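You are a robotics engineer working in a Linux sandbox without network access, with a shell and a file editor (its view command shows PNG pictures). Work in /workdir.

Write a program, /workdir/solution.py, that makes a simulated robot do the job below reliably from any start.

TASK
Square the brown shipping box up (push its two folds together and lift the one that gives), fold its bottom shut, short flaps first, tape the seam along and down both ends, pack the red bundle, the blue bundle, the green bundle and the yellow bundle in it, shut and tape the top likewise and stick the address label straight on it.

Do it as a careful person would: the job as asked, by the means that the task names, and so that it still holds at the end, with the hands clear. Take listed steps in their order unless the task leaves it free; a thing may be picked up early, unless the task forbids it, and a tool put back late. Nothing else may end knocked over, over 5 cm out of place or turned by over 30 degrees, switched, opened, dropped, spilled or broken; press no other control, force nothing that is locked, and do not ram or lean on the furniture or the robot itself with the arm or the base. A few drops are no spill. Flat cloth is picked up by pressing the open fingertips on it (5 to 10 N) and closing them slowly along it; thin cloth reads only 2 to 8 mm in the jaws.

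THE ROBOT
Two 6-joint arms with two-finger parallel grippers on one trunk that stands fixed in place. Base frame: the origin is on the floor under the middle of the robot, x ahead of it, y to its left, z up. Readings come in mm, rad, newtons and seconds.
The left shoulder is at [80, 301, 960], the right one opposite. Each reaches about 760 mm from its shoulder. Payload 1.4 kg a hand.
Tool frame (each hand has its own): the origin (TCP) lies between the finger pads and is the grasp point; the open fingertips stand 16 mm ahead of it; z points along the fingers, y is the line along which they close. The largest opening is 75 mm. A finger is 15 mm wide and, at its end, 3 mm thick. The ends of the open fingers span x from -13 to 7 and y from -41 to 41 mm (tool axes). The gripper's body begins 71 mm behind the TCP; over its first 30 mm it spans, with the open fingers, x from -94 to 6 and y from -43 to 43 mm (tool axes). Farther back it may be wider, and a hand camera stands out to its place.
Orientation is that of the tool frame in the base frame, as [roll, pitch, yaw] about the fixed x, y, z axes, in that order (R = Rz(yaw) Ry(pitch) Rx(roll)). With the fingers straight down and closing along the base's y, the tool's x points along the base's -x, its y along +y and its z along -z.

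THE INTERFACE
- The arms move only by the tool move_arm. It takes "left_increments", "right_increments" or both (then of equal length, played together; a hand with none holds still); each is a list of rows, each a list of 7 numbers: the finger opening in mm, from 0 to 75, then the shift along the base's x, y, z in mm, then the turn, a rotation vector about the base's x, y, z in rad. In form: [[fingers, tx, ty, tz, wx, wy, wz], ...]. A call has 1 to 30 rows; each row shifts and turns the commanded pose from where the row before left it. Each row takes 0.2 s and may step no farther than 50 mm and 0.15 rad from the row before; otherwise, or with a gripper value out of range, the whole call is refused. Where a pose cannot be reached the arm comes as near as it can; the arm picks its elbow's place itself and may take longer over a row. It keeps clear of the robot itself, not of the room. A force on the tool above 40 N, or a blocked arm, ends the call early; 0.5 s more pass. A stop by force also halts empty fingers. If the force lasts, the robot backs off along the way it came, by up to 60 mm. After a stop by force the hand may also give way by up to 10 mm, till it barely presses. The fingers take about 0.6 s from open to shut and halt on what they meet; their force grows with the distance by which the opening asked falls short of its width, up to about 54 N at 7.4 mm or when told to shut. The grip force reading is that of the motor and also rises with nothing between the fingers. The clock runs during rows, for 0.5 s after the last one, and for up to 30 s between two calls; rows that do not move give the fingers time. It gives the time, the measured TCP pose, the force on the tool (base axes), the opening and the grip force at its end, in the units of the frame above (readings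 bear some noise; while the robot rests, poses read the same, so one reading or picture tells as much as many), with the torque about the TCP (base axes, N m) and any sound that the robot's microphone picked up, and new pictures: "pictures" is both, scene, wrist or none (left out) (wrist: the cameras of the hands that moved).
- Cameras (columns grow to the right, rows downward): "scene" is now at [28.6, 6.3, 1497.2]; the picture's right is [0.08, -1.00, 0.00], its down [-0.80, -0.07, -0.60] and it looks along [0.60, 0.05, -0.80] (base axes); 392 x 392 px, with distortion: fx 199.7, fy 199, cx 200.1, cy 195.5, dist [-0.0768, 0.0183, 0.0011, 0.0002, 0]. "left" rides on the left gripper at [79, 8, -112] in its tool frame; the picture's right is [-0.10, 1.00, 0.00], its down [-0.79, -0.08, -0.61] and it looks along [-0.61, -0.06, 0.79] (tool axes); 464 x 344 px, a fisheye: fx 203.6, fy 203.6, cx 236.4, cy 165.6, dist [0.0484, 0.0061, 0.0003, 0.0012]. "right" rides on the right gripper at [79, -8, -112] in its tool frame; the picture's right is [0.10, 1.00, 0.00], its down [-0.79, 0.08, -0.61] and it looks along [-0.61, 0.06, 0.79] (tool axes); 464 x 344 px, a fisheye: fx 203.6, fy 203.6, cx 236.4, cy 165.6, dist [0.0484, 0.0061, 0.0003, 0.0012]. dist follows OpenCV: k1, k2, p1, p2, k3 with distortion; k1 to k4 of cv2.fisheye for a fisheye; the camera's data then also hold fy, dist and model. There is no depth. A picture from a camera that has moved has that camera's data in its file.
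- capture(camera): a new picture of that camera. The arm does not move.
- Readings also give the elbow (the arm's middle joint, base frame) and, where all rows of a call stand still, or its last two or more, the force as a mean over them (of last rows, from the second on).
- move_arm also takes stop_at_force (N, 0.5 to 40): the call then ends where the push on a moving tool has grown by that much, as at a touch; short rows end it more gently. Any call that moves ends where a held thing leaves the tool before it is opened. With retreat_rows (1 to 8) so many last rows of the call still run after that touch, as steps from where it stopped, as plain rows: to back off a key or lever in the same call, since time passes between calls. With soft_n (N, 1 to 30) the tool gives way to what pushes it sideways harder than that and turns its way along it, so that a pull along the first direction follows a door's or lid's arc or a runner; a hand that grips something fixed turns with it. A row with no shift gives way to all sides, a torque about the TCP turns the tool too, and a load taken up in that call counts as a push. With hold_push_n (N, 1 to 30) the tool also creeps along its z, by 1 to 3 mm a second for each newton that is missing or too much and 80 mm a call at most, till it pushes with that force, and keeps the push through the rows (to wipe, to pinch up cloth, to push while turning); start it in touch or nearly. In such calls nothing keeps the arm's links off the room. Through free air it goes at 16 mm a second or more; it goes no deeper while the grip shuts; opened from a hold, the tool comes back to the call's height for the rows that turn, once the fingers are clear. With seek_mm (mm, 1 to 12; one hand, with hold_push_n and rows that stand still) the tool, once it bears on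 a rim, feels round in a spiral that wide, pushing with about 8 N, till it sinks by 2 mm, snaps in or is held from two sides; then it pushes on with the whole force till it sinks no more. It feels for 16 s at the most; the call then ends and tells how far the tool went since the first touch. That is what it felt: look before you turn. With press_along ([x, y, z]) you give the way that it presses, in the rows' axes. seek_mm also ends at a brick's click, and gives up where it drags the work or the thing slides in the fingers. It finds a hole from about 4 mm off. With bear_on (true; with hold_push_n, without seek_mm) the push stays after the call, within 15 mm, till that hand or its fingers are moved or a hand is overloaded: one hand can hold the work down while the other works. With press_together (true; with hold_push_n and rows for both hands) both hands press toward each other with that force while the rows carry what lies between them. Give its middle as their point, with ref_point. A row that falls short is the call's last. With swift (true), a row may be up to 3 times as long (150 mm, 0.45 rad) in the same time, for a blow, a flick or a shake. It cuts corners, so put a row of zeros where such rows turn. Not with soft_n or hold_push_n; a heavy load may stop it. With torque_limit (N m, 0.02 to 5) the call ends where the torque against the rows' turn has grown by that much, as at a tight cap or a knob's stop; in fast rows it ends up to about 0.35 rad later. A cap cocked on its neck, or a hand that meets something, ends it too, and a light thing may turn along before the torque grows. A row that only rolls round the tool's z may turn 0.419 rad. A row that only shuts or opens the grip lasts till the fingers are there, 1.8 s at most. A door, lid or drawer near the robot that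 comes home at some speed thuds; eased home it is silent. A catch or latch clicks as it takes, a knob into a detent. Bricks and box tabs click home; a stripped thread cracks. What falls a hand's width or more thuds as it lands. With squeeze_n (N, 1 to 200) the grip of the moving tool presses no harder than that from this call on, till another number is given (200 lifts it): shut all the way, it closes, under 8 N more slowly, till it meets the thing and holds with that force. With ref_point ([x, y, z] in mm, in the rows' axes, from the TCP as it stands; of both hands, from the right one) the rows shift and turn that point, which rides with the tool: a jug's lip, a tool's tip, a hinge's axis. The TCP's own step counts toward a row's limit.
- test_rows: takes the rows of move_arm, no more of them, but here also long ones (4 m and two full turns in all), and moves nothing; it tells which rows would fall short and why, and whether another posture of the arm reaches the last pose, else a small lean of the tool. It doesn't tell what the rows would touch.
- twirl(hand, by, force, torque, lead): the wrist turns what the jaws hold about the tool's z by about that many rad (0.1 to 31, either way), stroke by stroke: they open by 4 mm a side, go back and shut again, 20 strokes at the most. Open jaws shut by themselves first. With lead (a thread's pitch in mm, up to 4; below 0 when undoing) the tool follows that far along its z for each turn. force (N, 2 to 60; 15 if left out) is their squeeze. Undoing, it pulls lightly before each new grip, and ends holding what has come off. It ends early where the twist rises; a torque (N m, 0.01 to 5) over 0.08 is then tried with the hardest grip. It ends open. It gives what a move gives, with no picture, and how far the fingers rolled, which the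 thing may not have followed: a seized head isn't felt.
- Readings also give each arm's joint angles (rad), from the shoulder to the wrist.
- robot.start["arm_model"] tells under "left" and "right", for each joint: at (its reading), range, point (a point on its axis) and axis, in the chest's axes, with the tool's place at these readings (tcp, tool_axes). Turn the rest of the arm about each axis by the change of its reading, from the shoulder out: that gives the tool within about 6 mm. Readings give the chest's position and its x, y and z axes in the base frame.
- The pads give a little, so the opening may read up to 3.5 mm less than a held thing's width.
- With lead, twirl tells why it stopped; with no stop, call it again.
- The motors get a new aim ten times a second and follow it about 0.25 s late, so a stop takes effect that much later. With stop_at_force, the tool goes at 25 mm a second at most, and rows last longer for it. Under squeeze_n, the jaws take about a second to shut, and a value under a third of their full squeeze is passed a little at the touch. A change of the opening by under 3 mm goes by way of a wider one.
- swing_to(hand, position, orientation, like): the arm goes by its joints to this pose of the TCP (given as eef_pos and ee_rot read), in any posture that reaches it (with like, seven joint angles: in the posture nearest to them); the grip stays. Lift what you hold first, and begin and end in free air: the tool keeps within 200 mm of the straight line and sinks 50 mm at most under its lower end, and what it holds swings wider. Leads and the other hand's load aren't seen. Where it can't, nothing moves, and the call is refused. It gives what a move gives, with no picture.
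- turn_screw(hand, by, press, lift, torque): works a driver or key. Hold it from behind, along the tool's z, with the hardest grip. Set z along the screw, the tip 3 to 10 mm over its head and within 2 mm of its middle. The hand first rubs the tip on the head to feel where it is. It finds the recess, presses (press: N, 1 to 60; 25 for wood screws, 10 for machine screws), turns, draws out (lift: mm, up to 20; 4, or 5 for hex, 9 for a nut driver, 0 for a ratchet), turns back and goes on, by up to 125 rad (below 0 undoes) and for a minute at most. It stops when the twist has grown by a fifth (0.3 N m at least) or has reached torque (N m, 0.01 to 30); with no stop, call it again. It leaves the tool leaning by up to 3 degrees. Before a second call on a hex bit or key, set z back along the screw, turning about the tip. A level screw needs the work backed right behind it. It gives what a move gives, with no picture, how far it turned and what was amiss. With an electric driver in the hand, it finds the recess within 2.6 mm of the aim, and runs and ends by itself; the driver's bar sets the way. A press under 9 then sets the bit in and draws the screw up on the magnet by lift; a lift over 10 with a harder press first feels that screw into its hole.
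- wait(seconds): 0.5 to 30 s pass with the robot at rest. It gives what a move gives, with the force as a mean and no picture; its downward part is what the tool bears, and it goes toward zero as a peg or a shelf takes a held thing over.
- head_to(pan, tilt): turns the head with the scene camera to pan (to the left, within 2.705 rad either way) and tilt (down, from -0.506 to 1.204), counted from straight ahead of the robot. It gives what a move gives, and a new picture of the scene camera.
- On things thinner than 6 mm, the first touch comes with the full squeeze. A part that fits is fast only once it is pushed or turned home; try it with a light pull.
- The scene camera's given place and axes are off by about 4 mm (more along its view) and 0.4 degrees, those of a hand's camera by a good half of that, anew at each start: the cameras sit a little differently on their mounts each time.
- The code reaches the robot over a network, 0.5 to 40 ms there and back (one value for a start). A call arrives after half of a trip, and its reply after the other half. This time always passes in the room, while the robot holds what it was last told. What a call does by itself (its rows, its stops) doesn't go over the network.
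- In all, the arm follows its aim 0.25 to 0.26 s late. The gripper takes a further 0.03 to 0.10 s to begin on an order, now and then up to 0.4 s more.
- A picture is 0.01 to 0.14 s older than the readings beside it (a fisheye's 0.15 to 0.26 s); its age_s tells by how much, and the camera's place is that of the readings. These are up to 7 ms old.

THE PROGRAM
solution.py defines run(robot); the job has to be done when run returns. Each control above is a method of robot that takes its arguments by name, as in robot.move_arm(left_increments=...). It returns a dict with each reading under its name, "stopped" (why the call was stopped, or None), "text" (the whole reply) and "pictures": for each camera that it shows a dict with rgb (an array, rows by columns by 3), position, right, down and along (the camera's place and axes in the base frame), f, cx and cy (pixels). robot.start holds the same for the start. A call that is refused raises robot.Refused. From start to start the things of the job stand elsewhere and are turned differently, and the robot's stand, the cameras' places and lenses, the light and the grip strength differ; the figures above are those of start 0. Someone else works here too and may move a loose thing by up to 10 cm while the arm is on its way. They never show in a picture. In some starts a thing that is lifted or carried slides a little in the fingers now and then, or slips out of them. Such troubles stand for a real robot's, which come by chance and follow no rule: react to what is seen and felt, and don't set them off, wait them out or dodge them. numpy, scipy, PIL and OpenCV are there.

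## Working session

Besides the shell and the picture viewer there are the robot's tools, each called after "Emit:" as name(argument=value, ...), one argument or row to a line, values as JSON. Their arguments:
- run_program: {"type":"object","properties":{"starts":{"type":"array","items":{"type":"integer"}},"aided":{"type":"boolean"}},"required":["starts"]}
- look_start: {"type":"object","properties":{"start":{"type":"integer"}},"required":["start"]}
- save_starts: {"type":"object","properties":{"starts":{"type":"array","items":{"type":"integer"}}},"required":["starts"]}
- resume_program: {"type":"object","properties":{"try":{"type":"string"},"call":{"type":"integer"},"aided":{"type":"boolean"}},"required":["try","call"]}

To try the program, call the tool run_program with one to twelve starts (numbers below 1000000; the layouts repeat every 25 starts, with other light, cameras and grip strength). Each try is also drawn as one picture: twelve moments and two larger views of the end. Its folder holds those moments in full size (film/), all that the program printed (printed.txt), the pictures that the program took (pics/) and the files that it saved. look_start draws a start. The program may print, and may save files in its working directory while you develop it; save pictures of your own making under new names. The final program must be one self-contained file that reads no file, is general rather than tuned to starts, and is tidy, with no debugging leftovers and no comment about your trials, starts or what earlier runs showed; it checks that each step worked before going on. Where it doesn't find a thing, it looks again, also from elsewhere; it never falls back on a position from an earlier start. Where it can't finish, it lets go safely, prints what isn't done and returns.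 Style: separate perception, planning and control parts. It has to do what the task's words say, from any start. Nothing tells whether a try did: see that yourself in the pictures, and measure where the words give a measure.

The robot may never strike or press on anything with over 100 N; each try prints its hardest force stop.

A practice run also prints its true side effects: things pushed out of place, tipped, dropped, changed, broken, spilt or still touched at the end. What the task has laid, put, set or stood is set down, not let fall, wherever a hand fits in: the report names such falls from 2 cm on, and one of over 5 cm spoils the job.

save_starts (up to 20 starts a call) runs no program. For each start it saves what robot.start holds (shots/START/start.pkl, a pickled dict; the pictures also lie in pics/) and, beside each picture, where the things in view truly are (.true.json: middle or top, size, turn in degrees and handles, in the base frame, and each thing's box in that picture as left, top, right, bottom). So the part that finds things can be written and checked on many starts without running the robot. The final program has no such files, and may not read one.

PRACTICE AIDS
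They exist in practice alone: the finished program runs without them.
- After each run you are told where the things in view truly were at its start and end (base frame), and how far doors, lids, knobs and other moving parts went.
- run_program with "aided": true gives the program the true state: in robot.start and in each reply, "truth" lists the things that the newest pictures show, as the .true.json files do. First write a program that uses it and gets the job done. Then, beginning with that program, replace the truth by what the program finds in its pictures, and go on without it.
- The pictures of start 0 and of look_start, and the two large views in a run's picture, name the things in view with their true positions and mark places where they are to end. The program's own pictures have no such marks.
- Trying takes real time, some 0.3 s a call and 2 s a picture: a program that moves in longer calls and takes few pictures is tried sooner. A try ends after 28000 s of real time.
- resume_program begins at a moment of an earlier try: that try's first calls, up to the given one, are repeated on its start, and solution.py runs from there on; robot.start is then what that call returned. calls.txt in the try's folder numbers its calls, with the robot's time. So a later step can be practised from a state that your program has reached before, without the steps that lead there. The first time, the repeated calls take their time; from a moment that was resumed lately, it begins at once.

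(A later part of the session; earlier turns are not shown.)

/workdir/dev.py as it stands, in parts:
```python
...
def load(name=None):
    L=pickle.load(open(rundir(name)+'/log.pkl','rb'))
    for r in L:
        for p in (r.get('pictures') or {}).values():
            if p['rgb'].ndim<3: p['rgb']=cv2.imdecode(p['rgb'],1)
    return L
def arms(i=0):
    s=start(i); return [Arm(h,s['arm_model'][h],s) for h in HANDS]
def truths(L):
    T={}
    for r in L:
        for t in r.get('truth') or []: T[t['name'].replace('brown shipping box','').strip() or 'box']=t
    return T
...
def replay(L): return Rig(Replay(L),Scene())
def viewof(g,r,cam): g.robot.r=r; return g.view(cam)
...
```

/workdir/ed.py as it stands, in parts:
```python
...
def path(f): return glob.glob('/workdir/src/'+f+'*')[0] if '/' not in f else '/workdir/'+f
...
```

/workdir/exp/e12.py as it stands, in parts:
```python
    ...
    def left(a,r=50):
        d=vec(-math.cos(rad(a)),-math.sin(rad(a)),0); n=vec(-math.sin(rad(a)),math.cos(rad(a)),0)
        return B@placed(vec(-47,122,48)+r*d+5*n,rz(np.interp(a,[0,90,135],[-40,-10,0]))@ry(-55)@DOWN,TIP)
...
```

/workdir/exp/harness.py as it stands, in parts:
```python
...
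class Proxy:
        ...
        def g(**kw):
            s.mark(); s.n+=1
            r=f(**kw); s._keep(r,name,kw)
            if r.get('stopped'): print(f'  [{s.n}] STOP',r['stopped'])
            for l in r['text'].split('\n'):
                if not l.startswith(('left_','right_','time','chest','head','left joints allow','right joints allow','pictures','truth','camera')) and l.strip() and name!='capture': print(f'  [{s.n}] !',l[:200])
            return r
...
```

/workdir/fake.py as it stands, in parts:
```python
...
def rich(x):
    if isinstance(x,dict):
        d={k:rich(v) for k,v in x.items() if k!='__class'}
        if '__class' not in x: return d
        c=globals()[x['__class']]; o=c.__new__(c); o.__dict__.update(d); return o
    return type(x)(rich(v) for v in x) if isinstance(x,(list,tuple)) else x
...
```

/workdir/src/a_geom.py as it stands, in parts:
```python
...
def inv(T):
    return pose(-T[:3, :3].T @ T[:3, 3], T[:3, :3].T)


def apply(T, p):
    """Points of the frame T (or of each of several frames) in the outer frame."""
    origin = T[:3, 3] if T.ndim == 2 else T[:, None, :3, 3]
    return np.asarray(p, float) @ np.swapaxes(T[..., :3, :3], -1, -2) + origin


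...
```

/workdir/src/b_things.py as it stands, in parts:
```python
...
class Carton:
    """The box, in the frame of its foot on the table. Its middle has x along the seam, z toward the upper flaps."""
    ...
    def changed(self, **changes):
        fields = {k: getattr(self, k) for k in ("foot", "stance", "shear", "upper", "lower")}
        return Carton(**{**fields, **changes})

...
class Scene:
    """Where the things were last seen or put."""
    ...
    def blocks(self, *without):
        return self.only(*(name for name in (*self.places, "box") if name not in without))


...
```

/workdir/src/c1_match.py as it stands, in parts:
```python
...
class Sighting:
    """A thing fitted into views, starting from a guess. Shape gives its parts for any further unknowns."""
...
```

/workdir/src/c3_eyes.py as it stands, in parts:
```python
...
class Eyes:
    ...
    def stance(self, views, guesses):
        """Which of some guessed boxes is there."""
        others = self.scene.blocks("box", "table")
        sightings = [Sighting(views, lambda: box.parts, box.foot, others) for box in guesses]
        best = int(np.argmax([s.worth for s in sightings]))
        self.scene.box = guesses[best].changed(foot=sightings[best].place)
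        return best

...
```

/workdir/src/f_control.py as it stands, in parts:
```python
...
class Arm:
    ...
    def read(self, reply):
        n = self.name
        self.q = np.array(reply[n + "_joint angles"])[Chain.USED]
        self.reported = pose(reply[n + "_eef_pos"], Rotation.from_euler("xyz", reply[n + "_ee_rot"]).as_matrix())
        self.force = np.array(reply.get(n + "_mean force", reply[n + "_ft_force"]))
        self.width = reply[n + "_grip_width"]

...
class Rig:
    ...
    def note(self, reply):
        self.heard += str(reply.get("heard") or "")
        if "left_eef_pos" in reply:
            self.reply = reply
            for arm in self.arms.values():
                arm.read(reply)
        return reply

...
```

```bash
cd /workdir && cat src/e0_handling.py src/e1_box.py; cat fake_eyes.py; cat percept.py
```

```text
# ============================================================================
# Planning: moving things about on the table
# ============================================================================
class Touch:
    """A hand on a thing: its pose in the thing's frame, its opening, and its way off in the thing's axes."""

    def __init__(self, arm, local, width, away=None):
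        self.arm, self.local, self.width = arm, local, width
        self.away = 45 * EZ - 30 * local[:3, 2] if away is None else vec(*away)

    def at(self, frame, off=0.0):
        return frame @ shifted(self.local, off * self.away)

    def way_in(self, frame):
        return [self.at(frame, off) for off in (1, 0.6, 0.3, 0)]


class Plan:
    """The hands on a thing, and the frames through which they take it."""

    def __init__(self, touches, way=(), result=None):
        self.touches, self.way, self.result = list(touches), list(way), result
        self.arms = [t.arm for t in self.touches]


def footprint(parts, margin=0.0):
    return np.vstack([type(p)(p.place, 2 * p.half + (0, 2 * margin, 0)).filling(30) for p in parts if p.half[2]])


class TablePlanner:
    """Chooses grasps, and places for the flat box, the bundles and the tape gun."""
    FIXED = ("leaflet", "feeder")
    TAPING_GRASP = pose((40, 0, -6), ry(-10) @ rz(180) @ DOWN)      # the only way round that reaches the box's ends

    def __init__(self, left, right, scene):
        self.left, self.right, self.scene = left, right, scene

    @property
    def station(self):
        """Where the box is worked on."""
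        return vec(np.clip(self.scene.places["table"][0, 3] + 135, 435, 485), 25, TABLE)

    @staticmethod
    def parked(arm):
        """Out of the scene camera's view."""
        return pose((200, 560 * arm.side, 1000), rz(50 * arm.side) @ DOWN)

    def vantage_points(self):
        """Tool poses from which both hand cameras see the flat box and the instruction card, in varied postures."""
        target = self.scene.box.foot[:3, 3] + (90, 0, 20)

        def looking(arm, x, y, z, roll):
            eye = vec(x, y * arm.side, z)
            return placed(eye, aim(target - eye, -EZ) @ rz(roll * arm.side) @ ry(18), (79, 0, -112))

        cameras = [(450, 400, 930, 0), (450, 280, 1000, 45), (250, 250, 1000, 90),
                   (250, 100, 1000, -90), (250, -50, 1000, 0), (250, 250, 1000, -90)]
        return [{self.left: looking(self.left, *cameras[a]), self.right: looking(self.right, *cameras[b])}
                for a, b in ((2, 5), (1, 3), (0, 4), (4, 0), (3, 1), (5, 2))]

    def way_out(self, arm):
        """A short straight way to more room."""
        T, things = arm.goal, self.scene.blocks()
        ways = [60 * unit(up * EZ - back * T[:3, 2] + aside * arm.side * EY)
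                for up, back, aside in ((1, 0, 0), (1, 1, 0), (0, 1, 0), (1, 0, 2), (1, 1, 1))]
        options = [(shifted(T, way), 0, [Sweep(arm, [shifted(T, way / 2), shifted(T, way)], arm.grip, things, None)])
                   for way in ways]
        return best_few(options, 1, -np.inf)[0][1]

    def sweeps(self, arm, poses, width, *without, held=()):
        """The poses against the things, and against the table, which the hand may come closer to."""
        return [Sweep(arm, poses, width, self.scene.only("table"), allow=1.0, gain=4.0),
                Sweep(arm, poses, width, self.scene.blocks("table", *without), held)]

    def room_at(self, points, places, blocks):
        """For each place of a thing, how far its points stay from the blocks, and its middle from the table's rim."""
        points = apply(np.array(places), points)
        top = self.scene.only("table")[0]
        inside = -top.excess(apply(inv(top.place), points.mean(1)))[:, :2].max(1)
        return np.minimum(inside - 48, clearance(points, 0, blocks))

    def in_the_way(self, name, zone):
        return clearance(apply(self.scene.frame(name), footprint(PARTS[name])), 0, zone) < 0

    def grasps(self, name, pitches=(15, 30, 42, 50)):
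        """The best ways to take a bundle or the gun where it lies: (merit, touch)."""
        def option(arm, local, width, cost):
            touch = Touch(arm, local, width)
            return touch, cost, self.sweeps(arm, touch.way_in(self.scene.frame(name)), width, name)

        if name == "gun":
            options = [option(self.right, pose((u, 0, -4), ry(-pitch) @ DOWN), width, 0.05 * (pitch - u - width))
                       for pitch, u, width in product(pitches, (30, 10), (55, 42))]
        else:
            options = [option(self.left, pose(R=rz(turn)) @ placed((u, 0, -8), ry(-pitch) @ DOWN, NAIL), width,
                              -0.1 * u - 0.5 * (width - 72))
                       for turn, pitch, u, width in product((0, 180), pitches, (0, -25, -45), (72, 60))]
        return best_few(options, 8)

    def taping_grasp(self):
        return Touch(self.right, self.TAPING_GRASP, 55, (-8, 0, 58))

    def take_gun(self):
        touch = self.taping_grasp()
        sweeps = self.sweeps(self.right, touch.way_in(self.scene.frame("gun")), touch.width, "gun")
        return choose([(Plan([touch]), 0, sweeps)], "take the tape gun")

    def free_places(self, name, zone, for_use=False):
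        """Places outside the zone, each with a cost that is low if the thing can be taken there for its use."""
        arm, height = (self.right, 29) if name == "gun" else (self.left, 17)
        radii, turns = ((range(230, 561, 25), (-112, -98, -85, -72, -35, 0, 35, 72, 85, 98, 112)) if name == "gun" else
                        (range(270, 511, 30), (-30, 0, 30, 150, 180, 210)))
        places = np.array([pose((*arm.chain.base[:2], TABLE + height), rz(way)) @ pose(EX * radius, rz(turn))
                           for radius in radii for way in np.arange(-70, 70, 1500 / radius) for turn in turns])
        things, points = self.scene.blocks(name, "table"), footprint(PARTS[name])
        places = places[self.room_at(points[::9], places, things + zone) > -20]
        room = np.minimum(self.room_at(points, places, things) - 8, self.room_at(points, places, zone))
        if name == "gun":
            ways = places[:, None] @ np.array(self.taping_grasp().way_in(pose()))
            spare = MM_PER_RAD * arm.chain.slack(arm.solve(ways, rough=True)).min(1)
            spare = np.minimum(spare, arm_clearance(arm, arm.solve(ways[:, -1]), things, 55, ()))
        else:
            spare = clearance(apply(places, footprint(PARTS[name], 18)), 0, things)
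        costs = 12 * ramp(spare, 22, 8) + 20 * (spare < 8) + 6 * ramp(room, 20, 6)
        return [(place, cost) for place, cost, free in zip(places, costs, room > 6) if free and not (for_use and cost > 20)]

    def setting_down(self, name, touch, place):
        return self.sweeps(touch.arm, touch.way_in(place), min(touch.width, 62), name)

    def move(self, name, places, grasps=None):
        """Take a thing to one of the places (with their costs)."""
        now = grasps[0][1].arm.goal if grasps else self.scene.frame(name)
        places = sorted(((place, cost + 0.01 * gap(now, place)[0]) for place, cost in places), key=lambda p: p[1])
        return choose(((Plan([touch], [place]), cost - merit, self.setting_down(name, touch, place))
                       for merit, touch in grasps or self.grasps(name) for place, cost in places[:250]),
                      f"move the {NAMES[name]}")

    def rake(self, name, zone):
        """Press on a bundle that can't be grasped where it lies, and draw it nearer and into line with the arm."""
        arm, now = self.left, self.scene.frame(name)
        things, out = self.scene.blocks(name, "table"), bearing(now[:3, 3] - arm.chain.base)
        ends = [nudged(now, *(rz(out + way) @ EX * -far)[:2], turn)
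                for way, far, turn in product(range(-90, 91, 15), (40, 80, 120, 170), (-50, -25, 0, 25, 50))]
        ways = [between(now, end, 5) for end in ends]
        rooms = [self.room_at(footprint(PARTS[name]), way, things) for way in ways]
        options = []
        for way, room in zip(ways, rooms):
            if room[1:].min() > min(room[0] - 1, 8):
                reach = way[-1][:3, 3] - arm.chain.base
                askew = abs(wrap(bearing(way[-1][:3, 0]) - bearing(reach), 180))
                beside = self.room_at(footprint(PARTS[name], 18), way[-1:], things + zone)[0]
                cost = 0.15 * max(0, math.hypot(*reach[:2]) + 2 * askew - 570) + 12 * ramp(beside, 15, -15)
                for pitch, u in product((30, 45, 55), (-35, 0, 35)):
                    touch = Touch(arm, placed((u, 0, 17), now[:3, :3].T @ rz(out) @ ry(-pitch) @ DOWN, NAIL), 24)
                    poses = [touch.at(now, 1), *(touch.at(frame) for frame in way)]
                    options.append((Plan([touch], way[1:]), cost + abs(u) / 12 + 0.02 * gap(now, way[-1])[0],
                                    self.sweeps(arm, poses, touch.width, name)))
        return choose(options, f"draw the {NAMES[name]} nearer")


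# ============================================================================
# Planning: squaring and turning the box
# ============================================================================
FOLD_STOP = placed((-20, 207, -1), rx(-40) @ DOWN, TIP)     # the shut left hand at the flat box's left fold
FOLD_FINGER = vec(0, -OPEN / 2, 16)                         # the right hand's fingertip behind the right fold


def fold_lift(shear, up=0.0):
    """The open right hand astride the right fold, in the flat box's frame, when the box is raised to that shear."""
    c, s = math.cos(rad(shear)), math.sin(rad(shear))
    point = (np.interp(shear, (30, 90), (-20, -8)), -35 - 170 * c - 4 * s,
             up + 170 * s - np.interp(shear, (14, 40), (5, 13)))
    return placed(point, ry(-np.interp(shear, (30, 90), (0, 30))) @ rx(13) @ DOWN, FOLD_FINGER)


class BoxPlanner(TablePlanner):
    """Adds what is done to the box as a whole."""

    def squaring(self):
        return Plan([Touch(self.left, shifted(FOLD_STOP, EY * 10), SHUT, (0, 5, 60)),
                     Touch(self.right, shifted(fold_lift(Carton.FLAT), EY * -10), OPEN, (0, 0, 70))])

    def squaring_place(self):
        """Where the flat box is best squared up."""
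        now, fixed = self.scene.box.foot, self.scene.only(*self.FIXED)
        nearest = max(440, self.scene.places["table"][0, 3] + 100)
        options = []
        for x, y, yaw in product((0, 20, 40), range(-80, 101, 20), (0, 8)):
            foot = pose((nearest + x, y, TABLE), rz(yaw))
            room = clearance(apply(np.array(between(now, foot, 6)), footprint(FLAT_BOX.parts)), 0, fixed)
            if room[1:].min() > min(room[0] - 1, 10):
                options.append((foot, 0.02 * gap(now, foot)[0] + 0.03 * (x + abs(y + 20)) + 0.3 * yaw, [
                    Sweep(self.left, [foot @ FOLD_STOP], SHUT, fixed),
                    Sweep(self.right, [foot @ fold_lift(a) for a in (2, 30, 60, 90, 115, 138)], OPEN, fixed)]))
        return choose(options, "square the box up")

    def work_zone(self):
        """The part of the table that the box and the hands need once it is square."""
        return [Drum(self.station, (350, 350, 200)), Block(self.station + (20, 0, 0), (180, 480, 200))]

    def squaring_zone(self, foot):
        flat = [Block(frame, (290, 425, 200)) for frame in between(self.scene.box.foot, foot, 5)[1:]]
        hands = [Block(foot @ pose((-15, 265, 0)), (220, 120, 200)), Block(foot @ pose((0, -235, 0)), (180, 60, 200))]
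        return flat + hands + self.turning_zone(foot @ FLAT_BOX.raised(90).foot)

    @staticmethod
    def turning_zone(foot):
        return [Block(foot @ pose((-20, 0, 0)), (115, 630, 200))]

    def slide(self, foot):
        """Both hands press on the flat box and draw it to a place."""
        now = self.scene.box.foot
        way = between(now, foot, 5)

        def options(arm):
            for x, y, pitch, turn in product((0, -35), (110, 150), (20, 35, 48), (0, -25 * arm.side)):
                point = (x, y * arm.side, 11 - 3 * arm.side * y / 205)
                touch = Touch(arm, placed(point, rz(turn) @ ry(-pitch) @ DOWN, NAIL), 40)
                poses = [touch.at(now, 1), *(touch.at(frame) for frame in way), touch.at(foot, 1)]
                yield touch, 0.05 * (pitch + abs(x)), self.sweeps(arm, poses, touch.width, "box")

        return Plan([choose(options(arm), "slide the flat box") for arm in (self.left, self.right)], way[1:])

    def feet(self, yaw, aside=0.0):
        """Places at and about the station, with their costs."""
        return [(pose(self.station + (x, y + aside, 0), rz(yaw)), 0.2 * math.hypot(x, y))
                for x, y in ((0, 0), (-20, 0), (20, 0), (0, -30), (0, 30))]

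    def turn(self, angle, feet):
        """Both hands squeeze the box between them, tip it away from the robot by the angle, and set it on a foot.

        They take it near the side that goes up, so that it hangs right even if it pivots on the fingertips.
        """
        box, options = self.scene.box, []
        depth, half, _ = np.abs(box.stance) @ (box.LENGTH, box.WIDTH, box.HEIGHT - box.CARD) / 2
        middle = apply(box.middle, EZ * 13.5 * ((box.lower == box.SHUT) * 2.3 - (box.upper == box.SHUT)))
        if angle:
            middle -= (min(60, depth - 15), 0, 4)
        shares = np.linspace(0, 1, 7)
        for (foot, cost), pivot in product(feet, (0, 10, 20) if angle else [0]):
            boxes = [box.changed(foot=blend(box.foot, foot, s), stance=ry(angle * s) @ box.stance) for s in shares]
            resting = [b.foot @ b.middle @ inv(box.middle) @ placed(middle, ry(-pivot * s), middle)
                       for b, s in zip(boxes, shares)]
            way = [box.foot, *(shifted(frame, EZ * 14 * (angle > 0)) for frame in resting), resting[-1]]
            best = [best_few(self.squeezes(arm, middle + EY * half * arm.side, way, angle), 1)
                    for arm in (self.left, self.right)]
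            room = clearance(apply(np.array(way[2:]), footprint(box.parts)), 0, self.scene.blocks("box", "table")).min()
            if all(best) and room > 3:
                (a, left), (b, right) = best[0][0], best[1][0]
                options.append((min(a, b, room) - cost - pivot / 2, Plan([left, right], way[1:], boxes[-1].settled())))
        if not options:
            raise NoRoom("there is no room or reach to turn the box")
        return max(options, key=lambda o: o[0])[1]

    def squeezes(self, arm, point, way, angle):
        manners = [(pitch, -EX, NAIL, abs(pitch - 23)) for pitch in (10, 15, 19, 23, 27, 33, 42, 55)]
        if not angle:
            manners += [(pitch, EX, KNUCKLE, 0) for pitch in (30, 45, 60, 75, 90)]
        for slant, (pitch, camera, edge, cost) in product((20, 28, 36, 44), manners):
            fingers = (math.sin(rad(slant)), -arm.side * math.cos(rad(slant)), 0)
            axes = ry(pitch) @ rx(3 * arm.side * (angle > 0)) @ aim(fingers, camera)
            touch = Touch(arm, placed(point, axes, edge), 20 if angle else 66, (0, 30 * arm.side, 0))
            poses = [touch.at(way[0], 1), *(touch.at(frame) for frame in way), touch.at(way[-1], 1)]
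            yield touch, 0.1 * (abs(slant - 33) + (cost if angle else 90 - pitch)), [
                *self.sweeps(arm, poses, touch.width, "box"),
                Sweep(arm, poses[1:2], touch.width, self.scene.only("box"), allow=ROOMY)]



job.eyes.stance=lambda v,g:0; job.eyes.grasp=lambda a,v:a.grasp
job.eyes.packed=lambda n,v,p,sc=sc:sc.packed.update({n:inv(sc.box.foot)@p}) or True
job.views=lambda *a,**k:[None]
job.eyes.tape=lambda v,job=job:np.full(26,bool(job.right.thing))
job.strips=[0]
def _fs(_f=job.finish_strip,job=job): _f(); job.strips[0]=1
job.finish_strip=_fs
def _tp(v,job=job): r=np.full(26,bool(job.strips[0])); job.strips[0]=0; return r
job.eyes.tape=_tp
job.eyes.label=lambda v,g,sc=sc: None if g is sc.frame('feeder') else g
job.eyes.find=lambda n,v,sc=sc:sc.knows(n) and type('S',(),dict(shown=1.,worth=1.))
# percept.py RUN... : re-find loose things in every scene view of aided runs (from no knowledge and from the truth)
exec(open('/workdir/dev.py').read())
from fake import rich
import collections
def one(run):
    L=load(run); g=replay(L); out=collections.defaultdict(list)
    for r in L:
        if r['call']!='capture': g.note(r); continue
        if 'scene' not in r['pictures'] or not r.get('state') or r['n']<24 or r['n']%3: continue
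        st=rich(pickle.loads(r['state']))
        for h,a in g.arms.items(): a.__dict__.update(st[h])
        g.head_mount=st['head']; v=viewof(g,r,'scene'); T=true_places({t['name']:t for t in r['truth']})
        T={k:t@pose(R=rz(180*(k in BUNDLES))) for k,t in T.items() if k in st['scene']['places']}
        for n in T:
            for known in(0,1):
                S=Scene(); S.__dict__.update(st['scene']); S.places={**S.places,**T}
                if not known: del S.places[n]
                ok=Eyes(S).find(n,[v]); e=off(S.places[n],T[n]) if ok else None
                out[known,'miss' if not ok else 'ok' if abs(e).max()<12 else 'BAD'].append(f"{r['n']}{n[:3]}"+(str(e.round().astype(int)) if ok else ''))
    print(run,*[f'{k}:{len(v)}'+(' '+' '.join(v[:6]) if k[1]=='BAD' else '') for k,v in sorted(out.items())],flush=True)
import multiprocessing as mp
mp.Pool(2).map(one,sys.argv[1:],1)
```

```bash
cd /workdir && cat > tmp/flaps.py <<'E'
exec(open('/workdir/dev.py').read())
sys.path.insert(0,'/workdir')
from fake import rich
import time
def one(run):
    L=load(run); g=replay(L); out=[]; T={}; last=None
    for r in L:
        if r['call']!='capture': g.note(r); continue
        if 'scene' not in r['pictures'] or not r.get('state'): continue
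        st=rich(pickle.loads(r['state'])); box=st['scene']['box']
        if box is None or box.stance[2,2]<.9: continue
        T={t['name'].replace('brown shipping box','').strip():t for t in r['truth']}
        end='top' if box.lower==Carton.SHUT else 'bottom'
        fl={}
        for k,t in T.items():
            if end+' flap' in k:
                p=apply(inv(box.foot),t['pivot']); fl[(0 if p[0]>0 else 1) if k[0] in 'lr' else (2 if p[1]>0 else 3)]=round(t['now'])
        key=(tuple(round(fl.get(k,-99)/8) for k in(2,3)),round(box.yaw/10),round(g.left.q[0],1))
        if key==last or fl.get(2,0)<10: continue
        last=key
        for h,a in g.arms.items(): a.__dict__.update(st[h])
        g.head_mount=st['head']; v=viewof(g,r,'scene'); S=Scene(); S.__dict__.update(st['scene']); others=S.blocks('box','table')
        res=[]; t0=time.time()
        for gs in((5,5),(33,5),(33,52),(52,52),(85,85)):
            s=Sighting([v],lambda a,b:box.changed(upper=(88,88,a,b)).parts,box.foot,others,gs,[10,10]); res.append((s.worth,*s.unknowns,s.shown))
        b=max(res); out.append(f"{run} {r['n']} yaw{box.yaw:.0f} true {[fl.get(k) for k in range(4)]} best {b[1]:.0f} {b[2]:.0f} w{b[0]:.2f} sh{b[3]:.2f} | "+' '.join(f'{a:.0f},{b:.0f}:{w:.2f}' for w,a,b,_ in res)+f' {time.time()-t0:.0f}s')
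    print('\n'.join(out),flush=True)
import multiprocessing as mp
mp.Pool(2).map(one,sys.argv[1:],1)
E
python3 tmp/flaps.py 049_start7 049_start10 048_start10 048_start7 047_start0 | cut -c1-170
```

```text
049_start10 137 yaw-25 true [90, 89, 31, -1] best 91 88 w0.95 sh0.75 | 27,-1:0.90 33,-1:0.90 34,86:0.94 52,88:0.94 91,88:0.95 3s
049_start10 140 yaw-24 true [90, 89, 31, -1] best 91 88 w0.95 sh0.99 | 27,1:0.91 33,1:0.91 33,88:0.94 91,88:0.95 91,88:0.95 3s
049_start10 148 yaw-24 true [90, 90, 52, 52] best 85 71 w0.98 sh0.81 | 28,66:0.97 33,66:0.97 33,70:0.97 52,66:0.97 85,71:0.98 3s
049_start10 165 yaw-22 true [90, 90, 52, 52] best 85 65 w0.97 sh0.97 | 26,64:0.96 36,62:0.96 33,66:0.96 52,66:0.96 85,65:0.97 3s
049_start10 167 yaw-21 true [90, 90, 52, 52] best 52 61 w0.97 sh0.66 | 26,61:0.97 33,61:0.97 33,60:0.97 52,61:0.97 85,64:0.97 3s
049_start10 170 yaw-23 true [None, 90, 90, 88] best 52 88 w0.97 sh0.58 | 5,4:0.94 33,4:0.94 33,88:0.97 52,88:0.97 85,88:0.97 2s
049_start10 200 yaw-21 true [90, None, 53, 52] best 85 68 w0.97 sh0.96 | 26,67:0.97 34,67:0.97 33,67:0.96 53,64:0.96 85,68:0.97 3s
049_start10 213 yaw-21 true [90, 90, 53, 52] best 85 65 w0.97 sh0.66 | 26,59:0.97 33,59:0.97 33,57:0.97 52,60:0.97 85,65:0.97 2s
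049_start10 218 yaw-22 true [None, 90, 90, 90] best 52 87 w0.97 sh0.57 | 5,4:0.95 33,4:0.95 33,88:0.97 52,87:0.97 85,87:0.97 2s
049_start7 136 yaw-25 true [88, 89, 31, -1] best 33 1 w0.95 sh0.65 | 27,1:0.95 33,1:0.95 38,51:0.92 56,51:0.92 85,85:0.93 3s
049_start7 139 yaw-23 true [88, 89, 31, -1] best 33 3 w0.95 sh0.87 | 26,2:0.95 33,2:0.95 33,3:0.95 52,2:0.95 84,87:0.94 2s
049_start7 145 yaw-23 true [90, 90, 51, 51] best 85 85 w0.97 sh0.76 | 26,62:0.96 33,62:0.96 33,63:0.96 54,63:0.96 85,85:0.97 3s
049_start7 162 yaw-21 true [90, 90, 51, 51] best 85 85 w0.97 sh0.87 | 26,72:0.96 33,72:0.96 33,67:0.96 52,64:0.96 85,85:0.97 2s
049_start7 164 yaw-21 true [90, 90, 51, 51] best 33 52 w0.97 sh0.58 | 25,21:0.97 33,22:0.96 33,52:0.97 52,52:0.96 85,85:0.97 2s
049_start7 167 yaw-22 true [90, 90, 90, 87] best 85 85 w0.98 sh0.47 | 5,17:0.98 33,17:0.98 33,52:0.98 52,52:0.98 85,85:0.98 2s
049_start7 201 yaw-21 true [90, 90, 90, 90] best 85 85 w0.98 sh0.87 | 26,64:0.97 33,64:0.97 33,66:0.97 84,57:0.98 85,85:0.98 3s
049_start7 211 yaw-0 true [90, 90, 90, 90] best 85 85 w0.98 sh0.89 | 11,75:0.95 82,74:0.98 84,74:0.98 86,74:0.98 85,85:0.98 3s
049_start7 389 yaw-25 true [82, 89, 30, -1] best 30 91 w0.80 sh0.68 | 30,-4:0.80 30,-4:0.80 30,91:0.80 29,91:0.80 87,91:0.80 2s
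049_start7 390 yaw-26 true [82, 89, 30, -1] best 29 91 w0.80 sh0.67 | 29,-2:0.80 29,-2:0.80 29,91:0.80 86,90:0.80 86,91:0.80 3s
049_start7 392 yaw-25 true [82, 89, 30, -1] best 86 91 w0.85 sh1.00 | 29,-4:0.84 30,-4:0.85 30,91:0.84 30,91:0.84 86,91:0.85 3s
049_start7 403 yaw-32 true [84, 88, 31, 0] best 86 91 w0.85 sh1.00 | 29,-2:0.85 31,-2:0.85 32,91:0.85 31,91:0.85 86,91:0.85 3s
049_start7 411 yaw-32 true [85, 88, 44, 6] best 33 6 w0.90 sh0.79 | 32,5:0.90 33,6:0.90 33,91:0.89 52,91:0.89 85,89:0.89 3s
049_start7 413 yaw-45 true [None, 88, 34, 6] best 39 3 w0.93 sh1.00 | 39,5:0.92 39,3:0.93 39,86:0.91 79,87:0.90 85,88:0.90 3s
049_start7 418 yaw-47 true [83, 88, 34, 6] best 39 3 w0.93 sh0.99 | 39,4:0.93 39,3:0.93 39,88:0.92 39,87:0.92 85,88:0.90 3s
049_start7 431 yaw-49 true [83, 88, 34, 7] best 38 4 w0.94 sh0.99 | 38,6:0.93 38,5:0.93 38,4:0.94 74,2:0.91 85,86:0.90 3s
048_start10 153 yaw-25 true [89, 92, 31, -1] best 91 88 w0.94 sh0.77 | 34,-2:0.91 34,-2:0.91 33,86:0.93 52,88:0.92 91,88:0.94 3s
048_start10 156 yaw-24 true [89, 92, 31, -1] best 91 88 w0.94 sh0.99 | 27,0:0.91 33,0:0.91 33,88:0.93 52,87:0.93 91,88:0.94 3s
048_start10 164 yaw-25 true [90, 92, 52, 52] best 91 69 w0.98 sh0.80 | 28,68:0.97 34,68:0.97 33,67:0.97 52,64:0.97 91,69:0.98 3s
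048_start10 180 yaw-23 true [90, 92, 52, 52] best 85 66 w0.97 sh0.97 | 27,64:0.96 33,64:0.96 33,65:0.96 52,63:0.96 85,66:0.97 2s
048_start10 182 yaw-23 true [90, 92, 52, 52] best 33 60 w0.97 sh0.67 | 27,63:0.97 33,63:0.97 33,60:0.97 52,60:0.97 85,63:0.97 2s
048_start10 186 yaw-24 true [90, 92, 90, 88] best 91 88 w0.97 sh0.60 | 5,4:0.93 33,6:0.94 33,88:0.97 52,88:0.97 91,88:0.97 3s
048_start10 221 yaw-23 true [90, 92, 90, 89] best 83 87 w0.97 sh0.97 | 28,87:0.96 33,87:0.96 33,84:0.96 83,87:0.97 85,87:0.97 3s
048_start10 230 yaw-0 true [None, 92, 90, 89] best 78 87 w0.97 sh0.99 | 84,86:0.97 84,86:0.97 78,87:0.97 78,87:0.97 85,86:0.97 3s
047_start0 189 yaw-25 true [89, 92, 32, -1] best 32 -2 w0.91 sh0.77 | 30,-3:0.91 32,-2:0.91 33,87:0.89 32,87:0.89 91,88:0.90 3s
047_start0 192 yaw-24 true [89, 92, 32, -1] best 32 156 w0.92 sh0.99 | 32,-2:0.92 33,-2:0.92 32,156:0.92 33,86:0.90 91,88:0.90 2s
047_start0 201 yaw-24 true [90, 92, 52, 52] best 91 62 w0.96 sh0.82 | 46,59:0.95 46,59:0.95 47,61:0.95 49,60:0.95 91,62:0.96 3s
047_start0 233 yaw-20 true [90, 92, 52, 52] best 91 61 w0.95 sh1.00 | 51,61:0.94 50,61:0.94 51,62:0.94 52,67:0.94 91,61:0.95 3s
047_start0 235 yaw-20 true [90, 92, 52, 52] best 54 56 w0.95 sh0.62 | 52,56:0.95 54,56:0.95 54,56:0.95 55,59:0.95 91,58:0.94 3s
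047_start0 241 yaw-21 true [90, 92, 90, 89] best 30 88 w0.95 sh0.59 | 25,6:0.93 33,6:0.93 30,87:0.95 30,88:0.95 92,87:0.95 3s
047_start0 275 yaw-21 true [90, 92, 90, 90] best 90 86 w0.96 sh0.99 | 24,86:0.95 34,86:0.95 32,86:0.95 32,86:0.95 90,86:0.96 2s
047_start0 294 yaw-0 true [None, 92, 90, 90] best 89 88 w0.96 sh1.00 | 12,87:0.93 90,88:0.96 91,87:0.96 90,86:0.96 89,88:0.96 3s
047_start0 296 yaw-0 true [None, 92, 90, 90] best 90 88 w0.96 sh1.00 | 12,87:0.93 89,88:0.95 89,88:0.95 90,86:0.95 90,88:0.96 3s
048_start7 169 yaw-25 true [88, 89, 31, -1] best 34 -1 w0.94 sh0.65 | 26,1:0.94 34,-1:0.94 33,51:0.92 52,53:0.92 82,86:0.92 3s
048_start7 172 yaw-23 true [88, 89, 31, -1] best 72 3 w0.95 sh0.87 | 26,2:0.94 33,2:0.95 33,1:0.95 72,3:0.95 82,91:0.93 3s
048_start7 179 yaw-23 true [90, 90, 50, 52] best 85 85 w0.97 sh0.76 | 26,69:0.96 33,69:0.96 33,66:0.96 82,61:0.97 85,85:0.97 3s
048_start7 197 yaw-22 true [90, 90, 50, 52] best 85 85 w0.97 sh0.88 | 25,70:0.96 33,70:0.96 37,64:0.96 83,58:0.97 85,85:0.97 3s
048_start7 199 yaw-22 true [90, 90, 50, 52] best 52 52 w0.97 sh0.58 | 25,22:0.96 33,22:0.97 33,52:0.97 52,52:0.97 85,85:0.97 2s
048_start7 205 yaw-22 true [90, 90, 90, 88] best 33 52 w0.98 sh0.47 | 5,21:0.98 33,21:0.98 33,52:0.98 52,52:0.98 85,85:0.98 2s
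048_start7 240 yaw-22 true [90, 90, 90, 90] best 82 60 w0.98 sh0.85 | 26,71:0.97 33,71:0.97 33,72:0.97 82,60:0.98 85,85:0.98 2s
048_start7 251 yaw-1 true [None, 90, 90, 90] best 77 86 w0.98 sh0.86 | 12,74:0.95 84,74:0.98 84,74:0.98 77,86:0.98 85,85:0.98 2s
048_start7 455 yaw-25 true [81, 89, 30, 0] best 30 -1 w0.80 sh0.68 | 29,-1:0.79 30,-1:0.80 29,90:0.79 30,91:0.80 87,90:0.79 3s
048_start7 456 yaw-26 true [81, 89, 30, 0] best 29 0 w0.80 sh0.68 | 29,0:0.80 29,0:0.80 30,90:0.79 31,91:0.79 86,91:0.79 3s
048_start7 458 yaw-26 true [81, 89, 30, 0] best 86 91 w0.84 sh1.00 | 28,0:0.84 33,-2:0.84 29,91:0.84 29,91:0.84 86,91:0.84 3s
048_start7 467 yaw-26 true [85, 89, 42, 1] best 33 0 w0.89 sh0.80 | 30,0:0.89 33,0:0.89 33,0:0.89 52,90:0.88 86,91:0.88 3s
048_start7 469 yaw-45 true [None, 89, 30, 1] best 33 -1 w0.91 sh1.00 | 34,-2:0.91 33,-1:0.91 34,86:0.91 34,86:0.91 85,85:0.85 3s
048_start7 471 yaw-46 true [None, 89, 30, 1] best 34 -1 w0.91 sh1.00 | 33,-1:0.91 34,-1:0.91 34,88:0.91 78,88:0.85 84,85:0.85 3s
048_start7 478 yaw-45 true [None, 89, 30, 1] best 34 -2 w0.91 sh1.00 | 34,-2:0.91 34,-2:0.91 34,86:0.91 33,85:0.91 85,88:0.85 3s
```

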